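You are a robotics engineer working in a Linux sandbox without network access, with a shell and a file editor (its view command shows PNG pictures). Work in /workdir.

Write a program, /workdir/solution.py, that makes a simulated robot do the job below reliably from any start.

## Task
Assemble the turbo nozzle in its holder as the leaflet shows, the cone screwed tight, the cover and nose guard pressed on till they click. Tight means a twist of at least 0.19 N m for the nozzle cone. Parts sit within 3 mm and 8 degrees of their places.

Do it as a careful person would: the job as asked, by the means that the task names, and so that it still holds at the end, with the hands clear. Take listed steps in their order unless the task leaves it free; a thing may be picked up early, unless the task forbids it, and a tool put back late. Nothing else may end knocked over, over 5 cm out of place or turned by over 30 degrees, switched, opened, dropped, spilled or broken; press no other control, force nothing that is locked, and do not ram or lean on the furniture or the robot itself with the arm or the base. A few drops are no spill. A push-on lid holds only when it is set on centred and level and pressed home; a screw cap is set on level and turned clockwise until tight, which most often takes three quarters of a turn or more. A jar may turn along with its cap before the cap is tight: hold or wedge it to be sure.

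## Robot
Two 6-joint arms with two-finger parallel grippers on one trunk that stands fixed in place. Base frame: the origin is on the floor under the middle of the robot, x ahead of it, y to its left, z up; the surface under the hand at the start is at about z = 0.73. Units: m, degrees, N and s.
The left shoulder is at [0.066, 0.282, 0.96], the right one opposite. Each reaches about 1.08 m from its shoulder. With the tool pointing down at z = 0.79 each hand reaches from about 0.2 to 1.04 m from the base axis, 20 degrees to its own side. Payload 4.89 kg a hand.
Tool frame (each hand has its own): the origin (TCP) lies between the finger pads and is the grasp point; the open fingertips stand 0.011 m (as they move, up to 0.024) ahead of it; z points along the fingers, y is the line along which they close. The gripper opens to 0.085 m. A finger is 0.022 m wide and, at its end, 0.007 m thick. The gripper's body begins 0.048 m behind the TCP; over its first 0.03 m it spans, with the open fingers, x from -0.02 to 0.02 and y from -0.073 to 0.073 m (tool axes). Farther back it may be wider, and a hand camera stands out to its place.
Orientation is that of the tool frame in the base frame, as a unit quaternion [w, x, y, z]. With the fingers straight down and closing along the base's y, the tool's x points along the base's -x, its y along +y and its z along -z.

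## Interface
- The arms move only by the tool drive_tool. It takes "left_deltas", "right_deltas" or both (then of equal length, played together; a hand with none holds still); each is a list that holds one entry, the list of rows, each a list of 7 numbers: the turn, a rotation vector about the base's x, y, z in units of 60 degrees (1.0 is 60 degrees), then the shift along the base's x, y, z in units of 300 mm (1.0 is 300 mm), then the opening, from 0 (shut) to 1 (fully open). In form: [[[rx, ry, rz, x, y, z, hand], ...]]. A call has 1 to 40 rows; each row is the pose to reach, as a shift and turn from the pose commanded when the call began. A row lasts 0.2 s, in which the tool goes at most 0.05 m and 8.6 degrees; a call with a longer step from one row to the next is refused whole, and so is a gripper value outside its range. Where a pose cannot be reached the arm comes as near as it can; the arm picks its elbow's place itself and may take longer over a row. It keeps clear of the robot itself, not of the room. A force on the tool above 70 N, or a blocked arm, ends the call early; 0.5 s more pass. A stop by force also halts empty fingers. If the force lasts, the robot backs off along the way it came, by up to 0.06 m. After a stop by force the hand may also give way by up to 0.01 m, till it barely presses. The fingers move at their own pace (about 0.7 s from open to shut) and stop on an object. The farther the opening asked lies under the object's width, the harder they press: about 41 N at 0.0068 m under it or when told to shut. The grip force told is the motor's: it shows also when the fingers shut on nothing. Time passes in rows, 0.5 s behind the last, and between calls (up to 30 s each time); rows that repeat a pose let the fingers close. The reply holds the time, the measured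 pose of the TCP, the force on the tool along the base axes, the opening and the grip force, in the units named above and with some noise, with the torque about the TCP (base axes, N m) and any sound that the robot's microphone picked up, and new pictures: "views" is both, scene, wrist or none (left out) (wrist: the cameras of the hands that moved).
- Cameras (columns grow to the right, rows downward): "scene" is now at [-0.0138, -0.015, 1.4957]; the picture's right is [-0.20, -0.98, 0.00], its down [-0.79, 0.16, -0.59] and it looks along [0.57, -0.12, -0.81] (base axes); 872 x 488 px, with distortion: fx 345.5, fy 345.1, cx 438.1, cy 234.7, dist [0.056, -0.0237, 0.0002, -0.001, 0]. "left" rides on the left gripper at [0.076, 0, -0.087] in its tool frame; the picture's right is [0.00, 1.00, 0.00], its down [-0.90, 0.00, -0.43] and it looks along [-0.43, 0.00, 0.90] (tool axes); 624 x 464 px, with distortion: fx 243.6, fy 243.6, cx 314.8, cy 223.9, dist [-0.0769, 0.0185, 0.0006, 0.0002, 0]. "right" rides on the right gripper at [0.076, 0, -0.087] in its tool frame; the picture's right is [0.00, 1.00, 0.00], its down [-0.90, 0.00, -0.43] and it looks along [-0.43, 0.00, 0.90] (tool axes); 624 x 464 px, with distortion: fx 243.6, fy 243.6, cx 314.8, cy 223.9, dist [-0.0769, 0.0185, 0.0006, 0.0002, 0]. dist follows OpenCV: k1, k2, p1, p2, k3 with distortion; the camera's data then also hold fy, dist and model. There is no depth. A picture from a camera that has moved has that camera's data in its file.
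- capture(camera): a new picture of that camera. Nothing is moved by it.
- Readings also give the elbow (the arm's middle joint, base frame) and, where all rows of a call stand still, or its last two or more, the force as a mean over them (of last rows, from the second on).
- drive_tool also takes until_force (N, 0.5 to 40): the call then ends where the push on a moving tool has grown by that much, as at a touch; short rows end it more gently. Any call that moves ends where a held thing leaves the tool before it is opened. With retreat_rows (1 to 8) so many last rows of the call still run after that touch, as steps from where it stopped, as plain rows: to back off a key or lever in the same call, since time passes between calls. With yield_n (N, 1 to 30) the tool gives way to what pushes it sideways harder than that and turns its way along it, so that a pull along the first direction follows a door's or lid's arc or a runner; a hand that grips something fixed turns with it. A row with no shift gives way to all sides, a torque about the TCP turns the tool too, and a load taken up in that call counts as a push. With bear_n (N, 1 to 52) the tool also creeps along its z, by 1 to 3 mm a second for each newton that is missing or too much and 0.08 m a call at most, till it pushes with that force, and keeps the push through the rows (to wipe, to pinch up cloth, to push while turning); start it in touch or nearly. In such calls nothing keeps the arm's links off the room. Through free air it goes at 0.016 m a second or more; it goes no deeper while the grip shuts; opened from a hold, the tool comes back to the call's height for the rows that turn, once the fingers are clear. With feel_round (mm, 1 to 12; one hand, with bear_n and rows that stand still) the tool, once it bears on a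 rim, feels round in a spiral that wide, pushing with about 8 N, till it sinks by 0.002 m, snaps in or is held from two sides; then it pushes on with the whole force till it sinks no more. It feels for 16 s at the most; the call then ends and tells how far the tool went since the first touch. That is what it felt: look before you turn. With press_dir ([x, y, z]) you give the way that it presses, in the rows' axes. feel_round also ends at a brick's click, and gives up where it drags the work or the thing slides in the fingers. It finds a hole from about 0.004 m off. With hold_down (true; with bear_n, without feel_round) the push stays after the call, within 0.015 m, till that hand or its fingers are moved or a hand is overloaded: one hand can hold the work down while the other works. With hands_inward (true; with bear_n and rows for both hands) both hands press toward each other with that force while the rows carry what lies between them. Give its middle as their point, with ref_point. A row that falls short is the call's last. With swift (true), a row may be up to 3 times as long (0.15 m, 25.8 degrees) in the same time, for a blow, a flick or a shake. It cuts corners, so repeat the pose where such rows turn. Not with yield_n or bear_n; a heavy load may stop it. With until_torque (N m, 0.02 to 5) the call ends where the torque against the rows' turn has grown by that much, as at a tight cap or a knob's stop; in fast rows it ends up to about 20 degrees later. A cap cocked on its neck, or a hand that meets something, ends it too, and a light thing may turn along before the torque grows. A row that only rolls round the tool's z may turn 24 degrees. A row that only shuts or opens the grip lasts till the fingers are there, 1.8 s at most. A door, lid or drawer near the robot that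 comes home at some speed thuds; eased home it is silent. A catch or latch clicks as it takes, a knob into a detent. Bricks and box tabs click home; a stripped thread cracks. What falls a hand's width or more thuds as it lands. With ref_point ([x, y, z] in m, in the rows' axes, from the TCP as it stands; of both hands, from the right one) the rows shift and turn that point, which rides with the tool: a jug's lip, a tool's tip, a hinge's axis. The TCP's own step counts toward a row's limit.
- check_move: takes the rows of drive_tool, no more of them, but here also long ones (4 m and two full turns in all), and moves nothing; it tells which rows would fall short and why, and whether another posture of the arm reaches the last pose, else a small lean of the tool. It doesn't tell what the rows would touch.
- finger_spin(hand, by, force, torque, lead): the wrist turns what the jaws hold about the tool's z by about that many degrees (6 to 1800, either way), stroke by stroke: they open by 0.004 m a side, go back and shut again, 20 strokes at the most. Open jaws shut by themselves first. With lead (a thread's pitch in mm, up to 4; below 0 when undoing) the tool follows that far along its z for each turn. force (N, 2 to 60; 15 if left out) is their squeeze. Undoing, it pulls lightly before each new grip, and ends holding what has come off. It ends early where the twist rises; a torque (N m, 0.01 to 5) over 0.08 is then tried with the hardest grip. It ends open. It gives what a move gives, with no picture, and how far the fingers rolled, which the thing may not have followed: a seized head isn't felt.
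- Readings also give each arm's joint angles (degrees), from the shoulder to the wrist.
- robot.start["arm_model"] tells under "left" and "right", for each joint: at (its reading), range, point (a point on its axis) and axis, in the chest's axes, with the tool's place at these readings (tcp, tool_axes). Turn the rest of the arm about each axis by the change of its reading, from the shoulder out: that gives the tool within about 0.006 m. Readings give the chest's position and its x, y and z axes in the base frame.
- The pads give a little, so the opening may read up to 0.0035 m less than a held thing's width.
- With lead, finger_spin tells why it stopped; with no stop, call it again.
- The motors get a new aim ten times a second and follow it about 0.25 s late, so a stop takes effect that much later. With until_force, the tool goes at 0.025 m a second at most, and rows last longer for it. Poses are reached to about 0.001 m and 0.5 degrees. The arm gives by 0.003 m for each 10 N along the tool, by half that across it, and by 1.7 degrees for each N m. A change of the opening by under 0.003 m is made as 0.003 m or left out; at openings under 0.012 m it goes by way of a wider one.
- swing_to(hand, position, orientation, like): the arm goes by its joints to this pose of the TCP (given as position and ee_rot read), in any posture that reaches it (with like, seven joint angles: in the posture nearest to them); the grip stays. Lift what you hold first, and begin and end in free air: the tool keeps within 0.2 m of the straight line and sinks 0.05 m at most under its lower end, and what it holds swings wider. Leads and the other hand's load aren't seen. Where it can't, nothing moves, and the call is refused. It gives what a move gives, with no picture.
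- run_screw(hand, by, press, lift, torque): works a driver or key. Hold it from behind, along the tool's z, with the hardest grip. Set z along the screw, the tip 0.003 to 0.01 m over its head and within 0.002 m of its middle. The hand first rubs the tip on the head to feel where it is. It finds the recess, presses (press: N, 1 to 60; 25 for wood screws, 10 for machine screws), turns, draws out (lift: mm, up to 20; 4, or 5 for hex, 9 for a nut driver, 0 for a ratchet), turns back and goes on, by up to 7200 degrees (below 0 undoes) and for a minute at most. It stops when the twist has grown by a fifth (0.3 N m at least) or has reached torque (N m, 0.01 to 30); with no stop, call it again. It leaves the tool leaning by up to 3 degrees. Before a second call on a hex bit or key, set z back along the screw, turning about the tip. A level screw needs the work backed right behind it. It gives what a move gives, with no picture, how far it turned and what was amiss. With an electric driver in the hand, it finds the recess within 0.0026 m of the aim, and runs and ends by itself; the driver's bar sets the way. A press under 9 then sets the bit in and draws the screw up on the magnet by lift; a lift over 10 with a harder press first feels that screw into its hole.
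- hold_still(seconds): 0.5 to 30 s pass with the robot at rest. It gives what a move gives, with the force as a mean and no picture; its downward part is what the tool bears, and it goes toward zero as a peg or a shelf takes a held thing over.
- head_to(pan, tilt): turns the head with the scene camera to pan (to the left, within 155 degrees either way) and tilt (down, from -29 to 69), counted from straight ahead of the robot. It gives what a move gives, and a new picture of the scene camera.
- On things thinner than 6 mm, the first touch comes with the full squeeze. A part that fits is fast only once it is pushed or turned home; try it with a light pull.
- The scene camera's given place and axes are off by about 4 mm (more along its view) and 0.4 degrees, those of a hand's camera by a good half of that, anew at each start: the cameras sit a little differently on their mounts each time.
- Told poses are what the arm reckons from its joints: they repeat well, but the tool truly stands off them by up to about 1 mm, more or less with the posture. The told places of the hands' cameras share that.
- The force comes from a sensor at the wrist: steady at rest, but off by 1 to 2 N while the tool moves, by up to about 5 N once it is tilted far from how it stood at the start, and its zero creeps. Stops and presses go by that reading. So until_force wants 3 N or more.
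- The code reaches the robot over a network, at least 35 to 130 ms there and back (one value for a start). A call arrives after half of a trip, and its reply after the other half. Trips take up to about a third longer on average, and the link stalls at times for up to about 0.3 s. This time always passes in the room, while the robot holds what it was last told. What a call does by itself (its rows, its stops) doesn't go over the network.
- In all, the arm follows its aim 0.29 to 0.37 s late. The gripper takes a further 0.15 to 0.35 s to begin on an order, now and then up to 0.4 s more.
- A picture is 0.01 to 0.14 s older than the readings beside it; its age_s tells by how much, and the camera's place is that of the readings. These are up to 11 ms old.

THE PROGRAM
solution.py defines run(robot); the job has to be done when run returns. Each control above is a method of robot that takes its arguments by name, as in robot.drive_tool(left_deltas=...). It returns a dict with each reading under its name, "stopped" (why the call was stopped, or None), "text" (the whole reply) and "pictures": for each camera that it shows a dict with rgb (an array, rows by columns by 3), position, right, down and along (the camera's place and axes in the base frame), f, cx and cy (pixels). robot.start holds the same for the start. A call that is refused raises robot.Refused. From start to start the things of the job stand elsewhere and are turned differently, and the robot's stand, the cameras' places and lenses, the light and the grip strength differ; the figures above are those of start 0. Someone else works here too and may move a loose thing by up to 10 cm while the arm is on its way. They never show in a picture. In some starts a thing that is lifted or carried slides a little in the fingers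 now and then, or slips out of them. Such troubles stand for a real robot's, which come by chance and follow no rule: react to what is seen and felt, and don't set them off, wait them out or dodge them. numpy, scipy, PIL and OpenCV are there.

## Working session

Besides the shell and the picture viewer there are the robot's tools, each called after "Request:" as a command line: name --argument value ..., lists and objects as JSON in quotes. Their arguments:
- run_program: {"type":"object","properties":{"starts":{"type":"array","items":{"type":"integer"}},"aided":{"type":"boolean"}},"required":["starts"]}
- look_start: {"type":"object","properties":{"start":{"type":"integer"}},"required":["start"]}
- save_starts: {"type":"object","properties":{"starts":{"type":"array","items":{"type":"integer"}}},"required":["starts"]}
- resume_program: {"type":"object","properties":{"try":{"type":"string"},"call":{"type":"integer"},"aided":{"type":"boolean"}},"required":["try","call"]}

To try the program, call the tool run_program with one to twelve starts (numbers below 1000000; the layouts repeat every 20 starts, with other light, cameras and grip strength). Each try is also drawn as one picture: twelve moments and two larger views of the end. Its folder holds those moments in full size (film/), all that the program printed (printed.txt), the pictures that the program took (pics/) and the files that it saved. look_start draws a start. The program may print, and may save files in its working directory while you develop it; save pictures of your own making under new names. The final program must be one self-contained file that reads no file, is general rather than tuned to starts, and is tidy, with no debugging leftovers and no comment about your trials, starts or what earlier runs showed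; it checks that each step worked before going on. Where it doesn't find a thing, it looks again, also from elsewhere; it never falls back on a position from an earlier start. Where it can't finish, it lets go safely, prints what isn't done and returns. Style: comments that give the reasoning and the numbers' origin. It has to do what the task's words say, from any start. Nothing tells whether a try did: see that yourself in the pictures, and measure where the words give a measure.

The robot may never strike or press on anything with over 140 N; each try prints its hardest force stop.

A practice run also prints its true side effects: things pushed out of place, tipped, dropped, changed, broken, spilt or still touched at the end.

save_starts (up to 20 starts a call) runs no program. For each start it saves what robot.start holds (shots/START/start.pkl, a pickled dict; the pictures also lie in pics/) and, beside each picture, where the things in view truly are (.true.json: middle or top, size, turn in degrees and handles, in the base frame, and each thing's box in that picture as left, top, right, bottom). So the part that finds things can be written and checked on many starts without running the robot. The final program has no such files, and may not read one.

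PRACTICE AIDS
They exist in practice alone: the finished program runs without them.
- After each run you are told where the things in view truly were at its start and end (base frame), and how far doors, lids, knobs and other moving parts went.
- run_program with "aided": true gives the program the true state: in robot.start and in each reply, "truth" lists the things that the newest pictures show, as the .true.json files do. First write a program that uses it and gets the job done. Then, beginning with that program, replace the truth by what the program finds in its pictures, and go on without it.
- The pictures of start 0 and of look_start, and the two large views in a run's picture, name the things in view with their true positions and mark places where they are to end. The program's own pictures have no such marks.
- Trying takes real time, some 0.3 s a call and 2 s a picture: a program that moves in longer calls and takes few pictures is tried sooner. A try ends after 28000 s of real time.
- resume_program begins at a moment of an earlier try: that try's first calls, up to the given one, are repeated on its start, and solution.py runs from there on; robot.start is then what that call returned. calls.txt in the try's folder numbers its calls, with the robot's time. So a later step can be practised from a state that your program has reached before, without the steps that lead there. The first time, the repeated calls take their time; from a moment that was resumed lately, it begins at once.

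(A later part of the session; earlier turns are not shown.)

Request:
run_program --starts '[93,94,95,96,97,98,99,100,101,105]' --aided true

```text
start 93: the program ran to its end; ended at 788 s after 261 calls; force stops 0; side effects: none; picture: runs/042_start93/film.png
truly, at the start (base frame, m): gauze filter middle [0.691, 0.036, 0.742], turned -96.0 degrees; swirl insert middle [0.441, -0.245, 0.741], turned 24.0 degrees; rotor middle [0.535, -0.01, 0.748], turned -114.0 degrees; ceramic seat middle [0.636, 0.034, 0.734], turned -87.0 degrees; nozzle cone middle [0.689, -0.11, 0.749], turned 177.0 degrees; nozzle cover middle [0.548, -0.282, 0.752], turned -111.0 degrees; nose guard middle [0.511, -0.085, 0.736], turned -33.0 degrees; leaflet middle [0.879, 0.37, 0.863], turned -90.0 degrees; yellow tray middle [0.605, 0.21, 0.741], turned -90.0 degrees; nozzle inlet body middle [0.605, -0.12, 0.751], turned -90.0 degrees; new piston middle [0.545, 0.485, 0.752], turned -90.0 degrees; light switch rocker middle [0.983, 0.15, 1.193], turned to 7.0 degrees (shut -7.0, open 7.0); rusty piston middle [0.705, 0.555, 0.752], turned -90.0 degrees; leaflet middle [0.855, -0.09, 0.863], turned -92.0 degrees
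truly, at the end (base frame, m): rotor middle [0.605, -0.12, 0.799], turned -117.0 degrees; ceramic seat middle [0.605, -0.12, 0.815], turned -89.0 degrees; nozzle cone middle [0.605, -0.12, 0.793], turned -75.0 degrees; nozzle cover middle [0.605, -0.12, 0.804], turned 117.0 degrees; nose guard middle [0.605, -0.12, 0.836], turned -33.0 degrees; new piston middle [0.545, 0.485, 0.752], turned -90.0 degrees; rusty piston middle [0.705, 0.555, 0.752], turned -90.0 degrees
truly, parts that move: light switch rocker turns from -7 (shut) to 7 (open) degrees: 7 at the start, 7 to 7 on the way, 7 at the end
The nozzle is assembled.

start 94: the program ran to its end; ended at 721 s after 246 calls; force stops 0; side effects: none; picture: runs/042_start94/film.png
truly, at the start (base frame, m): gauze filter middle [0.543, 0.014, 0.742], turned -122.0 degrees; swirl insert middle [0.817, 0.11, 0.741], turned 178.0 degrees; rotor middle [0.688, -0.102, 0.748], turned -51.0 degrees; ceramic seat middle [0.792, -0.13, 0.734], turned 44.0 degrees; nozzle cone middle [0.75, 0.142, 0.749], turned 31.0 degrees; nozzle cover middle [0.798, -0.059, 0.752], turned -75.0 degrees; nose guard middle [0.595, -0.092, 0.736], turned -71.0 degrees; yellow tray middle [0.705, 0.36, 0.741], turned -90.0 degrees; nozzle inlet body middle [0.705, 0.03, 0.751], turned -90.0 degrees; leaflet middle [0.975, 0.07, 0.863], turned -92.0 degrees; leaflet middle [0.979, 0.52, 0.863], turned -90.0 degrees
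truly, at the end (base frame, m): swirl insert middle [0.705, 0.03, 0.775], turned 175.0 degrees; rotor middle [0.705, 0.031, 0.799], turned -54.0 degrees; ceramic seat middle [0.705, 0.031, 0.815], turned 41.0 degrees; nozzle cone middle [0.705, 0.03, 0.793], turned -54.0 degrees; nozzle cover middle [0.705, 0.03, 0.804], turned 122.0 degrees; nose guard middle [0.705, 0.03, 0.836], turned -70.0 degrees; new piston middle [0.645, 0.635, 0.752], turned -90.0 degrees
truly, parts that move: light switch rocker turns from -7 (shut) to 7 (open) degrees: 7 at the start, 7 to 7 on the way, 7 at the end
The nozzle is assembled.

start 95: the program ran to its end; ended at 789 s after 264 calls; force stops 0; side effects: none; picture: runs/042_start95/film.png
truly, at the start (base frame, m): gauze filter middle [0.521, -0.08, 0.742], turned 97.0 degrees; swirl insert middle [0.765, 0.12, 0.741], turned 32.0 degrees; rotor middle [0.621, 0.124, 0.748], turned -106.0 degrees; ceramic seat middle [0.769, 0.072, 0.734], turned 101.0 degrees; nozzle cone middle [0.722, -0.064, 0.749], turned 37.0 degrees; nozzle cover middle [0.499, 0.08, 0.752], turned -109.0 degrees; nose guard middle [0.483, -0.143, 0.736], turned -59.0 degrees; nozzle inlet body middle [0.655, 0.03, 0.751], turned -90.0 degrees; yellow tray middle [0.655, 0.36, 0.741], turned -90.0 degrees
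truly, at the end (base frame, m): swirl insert middle [0.655, 0.03, 0.775], turned 28.0 degrees; rotor middle [0.655, 0.03, 0.799], turned -108.0 degrees; ceramic seat middle [0.655, 0.03, 0.815], turned 99.0 degrees; nozzle cone middle [0.655, 0.03, 0.793], turned 111.0 degrees; nozzle cover middle [0.655, 0.03, 0.804], turned 90.0 degrees; nose guard middle [0.655, 0.03, 0.836], turned -58.0 degrees; new piston middle [0.595, 0.635, 0.752], turned -90.0 degrees
The nozzle is assembled.

start 96: the program ran to its end; ended at 734 s after 248 calls; force stops 0; side effects: none; picture: runs/042_start96/film.png
truly, at the start (base frame, m): gauze filter middle [0.509, 0.096, 0.742], turned -46.0 degrees; swirl insert middle [0.615, 0.293, 0.741], turned 104.0 degrees; rotor middle [0.645, -0.008, 0.748], turned -35.0 degrees; ceramic seat middle [0.599, -0.036, 0.734], turned -7.0 degrees; nozzle cone middle [0.694, 0.149, 0.749], turned 133.0 degrees; nozzle cover middle [0.537, -0.028, 0.752], turned -82.0 degrees; nose guard middle [0.643, -0.101, 0.736], turned 53.0 degrees; yellow tray middle [0.605, 0.41, 0.741], turned -90.0 degrees; nozzle inlet body middle [0.605, 0.08, 0.751], turned -90.0 degrees; leaflet middle [0.867, 0.1, 0.863], turned -91.0 degrees; light switch rocker middle [0.984, 0.35, 1.193], turned to 7.0 degrees (shut -7.0, open 7.0)
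truly, at the end (base frame, m): nozzle cone middle [0.605, 0.08, 0.793], turned -56.0 degrees; nozzle cover middle [0.605, 0.08, 0.804], turned 83.0 degrees; nose guard middle [0.605, 0.08, 0.836], turned 53.0 degrees; new piston middle [0.545, 0.685, 0.752], turned -90.0 degrees; yellow tray middle [0.605, 0.41, 0.741], turned -90.0 degrees
truly, parts that move: light switch rocker turns from -7 (shut) to 7 (open) degrees: 7 at the start, 7 to 7 on the way, 7 at the end
The nozzle is assembled.

start 97: the program ran to its end; ended at 759 s after 260 calls; force stops 0; side effects: none; picture: runs/042_start97/film.png
truly, at the start (base frame, m): gauze filter middle [0.581, 0.025, 0.742], turned -108.0 degrees; swirl insert middle [0.578, 0.122, 0.741], turned 0.0 degrees; rotor middle [0.519, 0.159, 0.748], turned 119.0 degrees; ceramic seat middle [0.55, -0.106, 0.734], turned -120.0 degrees; nozzle cone middle [0.76, 0.042, 0.749], turned 47.0 degrees; nozzle cover middle [0.642, 0.195, 0.752], turned 90.0 degrees; nose guard middle [0.464, 0.171, 0.736], turned 3.0 degrees; yellow tray middle [0.655, 0.41, 0.741], turned -90.0 degrees; nozzle inlet body middle [0.655, 0.08, 0.751], turned -90.0 degrees
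truly, at the end (base frame, m): nozzle cone middle [0.655, 0.08, 0.793], turned -32.0 degrees; nozzle cover middle [0.655, 0.08, 0.804], turned -97.0 degrees; nose guard middle [0.655, 0.08, 0.836], turned 3.0 degrees; new piston middle [0.595, 0.685, 0.752], turned -90.0 degrees; yellow tray middle [0.655, 0.41, 0.741], turned -90.0 degrees
The nozzle is assembled.

start 98: the program ran to its end; ended at 837 s after 233 calls; force stops 0; side effects: none; picture: runs/042_start98/film.png
truly, at the start (base frame, m): gauze filter middle [0.709, -0.163, 0.742], turned 156.0 degrees; swirl insert middle [0.669, 0.088, 0.741], turned -54.0 degrees; rotor middle [0.52, -0.15, 0.748], turned 46.0 degrees; ceramic seat middle [0.628, 0.017, 0.734], turned 90.0 degrees; nozzle cone middle [0.598, -0.086, 0.749], turned -80.0 degrees; nozzle cover middle [0.515, -0.001, 0.752], turned 53.0 degrees; nose guard middle [0.663, -0.24, 0.736], turned 135.0 degrees; nozzle inlet body middle [0.655, -0.07, 0.751], turned -90.0 degrees; yellow tray middle [0.655, 0.26, 0.741], turned -90.0 degrees; leaflet middle [0.857, -0.11, 0.863], turned -92.0 degrees
truly, at the end (base frame, m): gauze filter middle [0.655, -0.07, 0.764], turned 154.0 degrees; swirl insert middle [0.655, -0.069, 0.775], turned -54.0 degrees; rotor middle [0.655, -0.069, 0.799], turned 46.0 degrees; ceramic seat middle [0.655, -0.069, 0.815], turned 90.0 degrees; nozzle cone middle [0.593, -0.083, 0.749], turned -117.0 degrees; nozzle cover middle [0.515, -0.001, 0.752], turned 53.0 degrees; nose guard middle [0.663, -0.24, 0.736], turned 135.0 degrees; new piston middle [0.595, 0.535, 0.752], turned -90.0 degrees
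truly, parts that move: light switch rocker turns from -7 (shut) to 7 (open) degrees: 7 at the start, 7 to 7 on the way, 7 at the end
nozzle cone: it slipped out of the fingers; trying again.
nozzle cone: it slipped out of the fingers; trying again.
nozzle cone: it slipped out of the fingers; trying again.
nozzle cone: it slipped out of the fingers; trying again.
nozzle cone: it slipped out of the fingers; trying again.
Stopped: nozzle cone: it slipped out of the fingers.
Not fitted: nozzle cone, nozzle cover, nose guard.

start 99: the program ran to its end; ended at 688 s after 239 calls; force stops 0; side effects: none; picture: runs/042_start99/film.png
truly, at the start (base frame, m): gauze filter middle [0.517, -0.002, 0.742], turned 76.0 degrees; swirl insert middle [0.509, -0.151, 0.741], turned 97.0 degrees; rotor middle [0.608, -0.157, 0.748], turned -2.0 degrees; ceramic seat middle [0.561, -0.192, 0.734], turned 49.0 degrees; nozzle cone middle [0.773, 0.153, 0.749], turned -94.0 degrees; nozzle cover middle [0.769, -0.14, 0.752], turned 101.0 degrees; nose guard middle [0.754, 0.059, 0.736], turned -31.0 degrees; yellow tray middle [0.655, 0.31, 0.741], turned -90.0 degrees; leaflet middle [0.929, 0.47, 0.863], turned -90.0 degrees; new piston middle [0.595, 0.585, 0.752], turned -90.0 degrees; nozzle inlet body middle [0.655, -0.02, 0.751], turned -90.0 degrees; rusty piston middle [0.755, 0.655, 0.752], turned -90.0 degrees; light switch rocker middle [1.034, 0.25, 1.193], turned to 7.0 degrees (shut -7.0, open 7.0)
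truly, at the end (base frame, m): nozzle cone middle [0.655, -0.02, 0.793], turned 0.0 degrees; nozzle cover middle [0.655, -0.02, 0.804], turned 94.0 degrees; nose guard middle [0.655, -0.02, 0.836], turned -31.0 degrees; new piston middle [0.595, 0.585, 0.752], turned -90.0 degrees
truly, parts that move: light switch rocker turns from -7 (shut) to 7 (open) degrees: 7 at the start, 7 to 7 on the way, 7 at the end
The nozzle is assembled.

start 100: the program ran to its end; ended at 678 s after 238 calls; force stops 0; side effects: none; picture: runs/042_start100/film.png
truly, at the start (base frame, m): gauze filter middle [0.414, -0.038, 0.742], turned -161.0 degrees; swirl insert middle [0.383, -0.12, 0.741], turned 163.0 degrees; rotor middle [0.672, 0.041, 0.748], turned -49.0 degrees; ceramic seat middle [0.731, -0.209, 0.734], turned 115.0 degrees; nozzle cone middle [0.526, -0.151, 0.749], turned -177.0 degrees; nozzle cover middle [0.634, -0.228, 0.752], turned 144.0 degrees; nose guard middle [0.403, 0.029, 0.736], turned -118.0 degrees; yellow tray middle [0.605, 0.26, 0.741], turned -90.0 degrees; nozzle inlet body middle [0.605, -0.07, 0.751], turned -90.0 degrees; leaflet middle [0.879, 0.42, 0.863], turned -90.0 degrees; leaflet middle [0.873, -0.112, 0.863], turned -89.0 degrees
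truly, at the end (base frame, m): rotor middle [0.605, -0.07, 0.799], turned -52.0 degrees; ceramic seat middle [0.605, -0.07, 0.815], turned 113.0 degrees; nozzle cone middle [0.605, -0.07, 0.793], turned -112.0 degrees; nozzle cover middle [0.605, -0.07, 0.804], turned -90.0 degrees; nose guard middle [0.605, -0.07, 0.836], turned -118.0 degrees; new piston middle [0.545, 0.535, 0.752], turned -90.0 degrees; rusty piston middle [0.705, 0.605, 0.752], turned -90.0 degrees
The nozzle is assembled.

start 101: the program ran to its end; ended at 691 s after 244 calls; force stops 0; side effects: none; picture: runs/042_start101/film.png
truly, at the start (base frame, m): gauze filter middle [0.585, 0.087, 0.742], turned -64.0 degrees; swirl insert middle [0.753, 0.159, 0.741], turned 135.0 degrees; rotor middle [0.603, -0.104, 0.748], turned 156.0 degrees; ceramic seat middle [0.594, -0.182, 0.734], turned -34.0 degrees; nozzle cone middle [0.658, 0.115, 0.749], turned 49.0 degrees; nozzle cover middle [0.663, -0.243, 0.752], turned 179.0 degrees; nose guard middle [0.528, -0.175, 0.736], turned 102.0 degrees; yellow tray middle [0.655, 0.31, 0.741], turned -90.0 degrees; nozzle inlet body middle [0.655, -0.02, 0.751], turned -90.0 degrees
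truly, at the end (base frame, m): swirl insert middle [0.655, -0.02, 0.775], turned 133.0 degrees; rotor middle [0.655, -0.02, 0.799], turned 153.0 degrees; ceramic seat middle [0.655, -0.02, 0.815], turned -37.0 degrees; nozzle cone middle [0.655, -0.02, 0.793], turned -27.0 degrees; nozzle cover middle [0.655, -0.02, 0.804], turned 87.0 degrees; nose guard middle [0.655, -0.02, 0.836], turned 102.0 degrees; new piston middle [0.595, 0.585, 0.752], turned -90.0 degrees
The nozzle is assembled.

start 105: the program ran to its end; ended at 866 s after 300 calls; force stops 0; side effects: none; picture: runs/042_start105/film.png
truly, at the start (base frame, m): gauze filter middle [0.655, -0.058, 0.742], turned 125.0 degrees; swirl insert middle [0.858, 0.141, 0.741], turned 38.0 degrees; rotor middle [0.587, 0.002, 0.748], turned 7.0 degrees; ceramic seat middle [0.794, 0.12, 0.734], turned -178.0 degrees; nozzle cone middle [0.83, -0.142, 0.749], turned -110.0 degrees; nozzle cover middle [0.821, -0.283, 0.752], turned -76.0 degrees; nose guard middle [0.624, -0.134, 0.736], turned 69.0 degrees; yellow tray middle [0.755, 0.26, 0.741], turned -90.0 degrees; nozzle inlet body middle [0.755, -0.07, 0.751], turned -90.0 degrees
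truly, at the end (base frame, m): swirl insert middle [0.755, -0.07, 0.775], turned 36.0 degrees; rotor middle [0.755, -0.07, 0.799], turned -42.0 degrees; ceramic seat middle [0.755, -0.07, 0.815], turned -175.0 degrees; nozzle cone middle [0.755, -0.07, 0.793], turned -135.0 degrees; nozzle cover middle [0.755, -0.07, 0.804], turned 99.0 degrees; nose guard middle [0.755, -0.07, 0.836], turned 69.0 degrees; new piston middle [0.695, 0.535, 0.752], turned -90.0 degrees
truly, parts that move: light switch rocker turns from -7 (shut) to 7 (open) degrees: 7 at the start, 7 to 7 on the way, 7 at the end
rotor: it slipped out of the fingers; trying again.
The nozzle is assembled.
```

```bash
cd /workdir && ls && wc -l src/* && cat runs/042_start98/notes.txt | head -120
```

```text
a_geom_old.py
build.sh
build_exp.sh
cal.pkl
chaos.py
chaos2.py
ck.py
cones.pkl
dev_close.py
dev_collect.py
dev_flip.py
devlog.py
devlog2.py
dv.py
e1.py
e10.py
e2.py
e3.py
e4.py
e5.py
e6.py
e7.py
e8.py
e9.py
exp_core.py
exp_vis.py
f_job_old.py
ins.pkl
layouts.json
lg.py
lib0.py
o.png
pics
runs
shots
sm.py
solution.py
src
src_ctx4
start0
t_a.py
t_ask.py
t_body.py
t_cal.py
t_cal2.py
t_col.py
t_cone.out
t_cone.py
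t_cs.py
t_cs2.py
t_cs3.py
t_det.py
t_det2.py
t_fit.py
t_flip.py
t_held.py
t_held2.py
t_ins.py
t_lay.py
t_leaf.py
t_pad.py
t_prof.py
t_prof2.py
t_room.py
t_s.py
t_scene.py
t_sec.py
t_slip.py
t_v.py
v
vis.py
  168 src/a_geom.py
   47 src/b_parts.py
  245 src/c_sight.py
  195 src/d_hand.py
  130 src/e_bench.py
  574 src/f_job.py
 1359 total
[5] holder leads [(0.29, array([ 0.66, -0.07,  0.75])), (0.09, array([0.64, 0.42, 0.75])), (0.0, array([0.61, 0.24, 0.75]))]
[6] holder 0.6807 [ 0.66 -0.07  0.75]
[19] calibrated left 8 [0.78 0.7  0.66 0.78 0.77 0.79 0.74 0.75] [655.14 -69.34 730.14] [-0.34 -0.1  -3.78] [ 0.28 -0.07 -0.22]
[34] calibrated right 8 [0.74 0.68 0.79 0.73 0.77 0.77 0.74 0.72] [655.44 -69.73 730.59] [-0.16  0.15 -2.14] [ 0.28  0.15 -0.11]
[39] survey nozzle cover [(0.63, array([515.,  -2.]), 102)] T(515 -1 752 t102 y53)
[39] survey swirl insert [(0.81, array([669.,  87.]), 180), (0.16, array([715., 238.]), 90)] T(669 88 741 t0 y-54)
[39] survey gauze filter [(0.79, array([ 709., -163.]), 0)] T(709 -163 742 t0 y156)
[39] survey rotor [(0.56, array([ 519., -149.]), 0)] T(520 -150 748 t0 y46)
[39] survey nose guard [(0.67, array([ 662., -238.]), 0), (0.25, array([618., -73.]), 90)] T(663 -240 736 t0 y135)
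[39] survey nozzle cone [(0.31, array([597., -86.]), 102), (0.31, array([598., -85.]), 102)] T(598 -86 749 t102 y-80)
[39] survey ceramic seat [(0.6, array([628.,  18.]), 0), (0.16, array([655., -26.]), 0)] T(628 17 734 t0 y90)
[41] seen gauze filter 0 [ 694.48 -178.03  742.36] tilt 0 0 dz -0.2 T(737 -79 742 t0 y154)
[47] survey nozzle cover [(0.8, array([515.,  -1.]), 102)] T(515 -1 752 t102 y53)
[47] survey swirl insert [(0.85, array([669.,  87.]), 180), (0.1, array([604., 216.]), 90)] T(669 88 741 t0 y-54)
[47] survey gauze filter [(0.8, array([737., -79.]), 0)] T(737 -79 742 t0 y154)
[47] survey rotor [(0.64, array([ 520., -149.]), 0)] T(520 -150 748 t0 y46)
[47] survey nose guard [(0.74, array([ 663., -239.]), 0), (0.27, array([595., -53.]), 90)] T(663 -240 736 t0 y135)
[47] survey nozzle cone [(0.2, array([612., -97.]), 102), (0.16, array([620., 182.]), 102)] T(598 -86 749 t102 y-80)
[47] survey ceramic seat [(0.78, array([629.,  17.]), 0), (0.21, array([590., -63.]), 90)] T(628 17 734 t0 y90)
[50] seen gauze filter 0.77 [737.17 -79.68 742.3 ] tilt 0 0 dz -0.3 T(737 -79 742 t0 y154)
[54] shut gauze filter 0.014 24.8 [ 0.1 -0.1  0.8]
[57] slid gauze filter 1.5 0.45 0.41 0.014 T(655 -70 806 t0 y154) off[ 0. -0. -0.] dt0
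[59] bears -1.5 [0. 0. 0.] [ 0.13 -0.08] [ 0.  -0.3  0.7]
[63] sits gauze filter 0.92 [ 0.03 -0.07  0.09] T(655 -70 764 t0 y154)
[66] seen swirl insert 0.87 [669.25  88.07 741.71] tilt 0 0 dz 0.1 T(669 88 741 t0 y-54)
[70] shut swirl insert 0.0255 23.9 [-0.3 -0.2  0.6]
[73] slid swirl insert 0 0.59 0.59 0.0255 T(654 -70 812 t0 y-54) off[ 1. -0.  1.] dt0
[76] bears 0.2 [0. 0. 0.] [0.22 0.33] [ 0.1 -0.2  0.9]
[80] sits swirl insert 0.69 [0.05 0.37 0.22] T(655 -70 775 t0 y-54)
[82] seen rotor 0.7 [ 520.18 -150.03  748.53] tilt 0 0 dz 0 T(520 -150 748 t0 y46)
[86] shut rotor 0.0161 20.9 [-0.4 -0.5  0.4]
[89] slid rotor 0 0.46 0.46 0.0161 T(655 -69 829 t0 y46) off[0. 1. 0.] dt-0
[92] bears -0.2 [0. 0. 0.] [0.14 0.13] [-0.1 -0.6  0.9]
[96] sits rotor 0.65 [ 0.19  0.25 -0.03] T(655 -69 799 t0 y46)
[99] seen ceramic seat 0.58 [628.87  17.33 734.7 ] tilt 0 0 dz 0.2 T(628 17 734 t0 y90)
[103] shut ceramic seat 0.0161 21.6 [-0.4 -0.6  0.5]
[105] slid ceramic seat 0 0.17 0.17 0.0161 T(655 -69 846 t0 y90) off[0. 0. 0.] dt-0
[108] bears -0 [0. 0. 0.] [0.14 0.23] [ 0.7 -0.6  1.7]
[112] sits ceramic seat 0.66 [-0.01  0.49  0.15] T(655 -69 815 t0 y90)
[117] seen nozzle cone 0.36 [598.48 -85.51 750.28] tilt 102 -80 dz 0.2 T(598 -86 749 t102 y-80)
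[117] turning None
[124] shut nozzle cone 0.038 16.9 [0.6 0.7 3.2]
[125] MISHAP nozzle cone: it slipped out of the fingers []
[131] sits nozzle cone 0.12 [ 0.02  0.06 -2.27] T(595 -86 749 t102 y-118)
[131] askew nozzle cone 0.15 [646.24 -70.18 799.82] 25 -173 T(595 -86 749 t102 y-118)
[131] sits ceramic seat 0.74 [0.03 0.65 0.94] T(655 -69 815 t0 y90)
[135] survey nozzle cover [(0.65, array([515.,  -2.]), 102)] T(515 -1 752 t102 y53)
[135] survey nose guard [(0.67, array([ 663., -239.]), 0), (0.26, array([615., -89.]), 90)] T(663 -240 736 t0 y135)
[135] survey nozzle cone [(0.32, array([594., -86.]), 102), (0.16, array([686., 188.]), 102)] T(595 -86 749 t102 y-118)
[139] seen nozzle cone 0.31 [595.59 -86.08 749.92] tilt 102 -78 dz -0.2 T(595 -86 749 t102 y-118)
[139] propped 0.32 [595.54 -85.97 749.97] tilt 101 -78
[139] turning None
[144] shut nozzle cone 0.038 16.4 [0.  0.7 4.1]
[145] MISHAP nozzle cone: it slipped out of the fingers []
[151] sits nozzle cone 0.11 [ 0.02  0.01 -2.16] T(598 -85 749 t102 y-92)
[151] askew nozzle cone 0.18 [647.89 -75.52 783.6 ] 62 105 T(598 -85 749 t102 y-92)
[151] sits ceramic seat 0.71 [0.05 0.6  0.69] T(655 -69 815 t0 y90)
[155] survey nozzle cover [(0.56, array([514.,  -2.]), 102)] T(515 -1 752 t102 y53)
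[155] survey nose guard [(0.68, array([ 663., -238.]), 0), (0.22, array([618., -73.]), 90)] T(663 -240 736 t0 y135)
[155] survey nozzle cone [(0.33, array([597., -85.]), 102), (0.18, array([ 654., -103.]), 102)] T(598 -85 749 t102 y-92)
[159] seen nozzle cone 0.34 [598.1  -85.26 749.8 ] tilt 102 -80 dz -0.3 T(598 -85 749 t102 y-92)
[159] propped 0.34 [598.07 -85.31 749.88] tilt 102 -80
[159] turning None
[166] shut nozzle cone 0.038 17.3 [0.1 0.7 3.1]
[167] MISHAP nozzle cone: it slipped out of the fingers []
[173] sits nozzle cone 0.1 [ 0.39  0.11 -2.88] T(594 -85 749 t102 y-115)
[173] askew nozzle cone 0.16 [655.93 -59.23 778.47] 79 88 T(594 -85 749 t102 y-115)
[173] sits ceramic seat 0.77 [ 0.35  0.63 -0.09] T(655 -69 815 t0 y90)
[177] survey nozzle cover [(0.64, array([515.,  -2.]), 102)] T(515 -1 752 t102 y53)
[177] survey nose guard [(0.68, array([ 663., -239.]), 0), (0.27, array([615., -86.]), 90)] T(663 -240 736 t0 y135)
[177] survey nozzle cone [(0.32, array([593., -85.]), 102), (0.16, array([685., 188.]), 102)] T(594 -85 749 t102 y-115)
[180] seen nozzle cone 0.34 [594.25 -85.6  750.28] tilt 102 -78 dz 0.2 T(594 -85 749 t102 y-115)
[180] propped 0.34 [594.32 -85.63 750.04] tilt 102 -78
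[180] turning None
[185] shut nozzle cone 0.0377 16.3 [-0.6 -1.8  3.4]
[186] MISHAP nozzle cone: it slipped out of the fingers []
[192] sits nozzle cone 0.11 [ 0.05  0.04 -2.31] T(596 -84 749 t102 y-91)
[192] askew nozzle cone 0.17 [644.38 -70.2  802.75] 22 -173 T(596 -84 749 t102 y-91)
[192] sits ceramic seat 0.73 [-0.02  0.71  0.57] T(655 -69 815 t0 y90)
[196] survey nozzle cover [(0.65, array([515.,  -2.]), 102)] T(515 -1 752 t102 y53)
[196] survey nose guard [(0.68, array([ 663., -239.]), 0), (0.23, array([615., -88.]), 90)] T(663 -240 736 t0 y135)
[196] survey nozzle cone [(0.31, array([596., -84.]), 102), (0.19, array([624., 191.]), 102)] T(596 -84 749 t102 y-91)
[200] seen nozzle cone 0.34 [596.48 -84.08 750.38] tilt 102 -79 dz 0.3 T(596 -84 749 t102 y-91)
[200] propped 0.34 [596.6  -84.12 750.01] tilt 102 -79
[200] turning None
[207] shut nozzle cone 0.038 17.1 [1.2 0.7 2.8]
[208] MISHAP nozzle cone: it slipped out of the fingers []
[214] sits nozzle cone 0.12 [-0.14  0.12 -2.33] T(596 -83 749 t102 y-87)
[214] askew nozzle cone 0.18 [644.43 -70.79 805.49] 24 -174 T(596 -83 749 t102 y-87)
[214] sits ceramic seat 0.72 [-0.16  0.85  0.44] T(655 -69 815 t0 y90)
[218] survey nozzle cover [(0.65, array([515.,  -2.]), 102)] T(515 -1 752 t102 y53)
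[218] survey nose guard [(0.67, array([ 662., -238.]), 0), (0.24, array([616., -99.]), 90)] T(663 -240 736 t0 y135)
[218] survey nozzle cone [(0.32, array([596., -83.]), 102), (0.2, array([ 655., -104.]), 102)] T(596 -83 749 t102 y-87)
[220] seen nozzle cone 0.33 [596.74 -83.62 750.  ] tilt 102 -80 dz -0.1 T(596 -83 749 t102 y-87)
[220] propped 0.33 [596.92 -83.66 749.48] tilt 102 -79
[220] turning None
[227] shut nozzle cone 0.0377 16.5 [0.3 0.5 4.7]
[228] MISHAP nozzle cone: it slipped out of the fingers []
```

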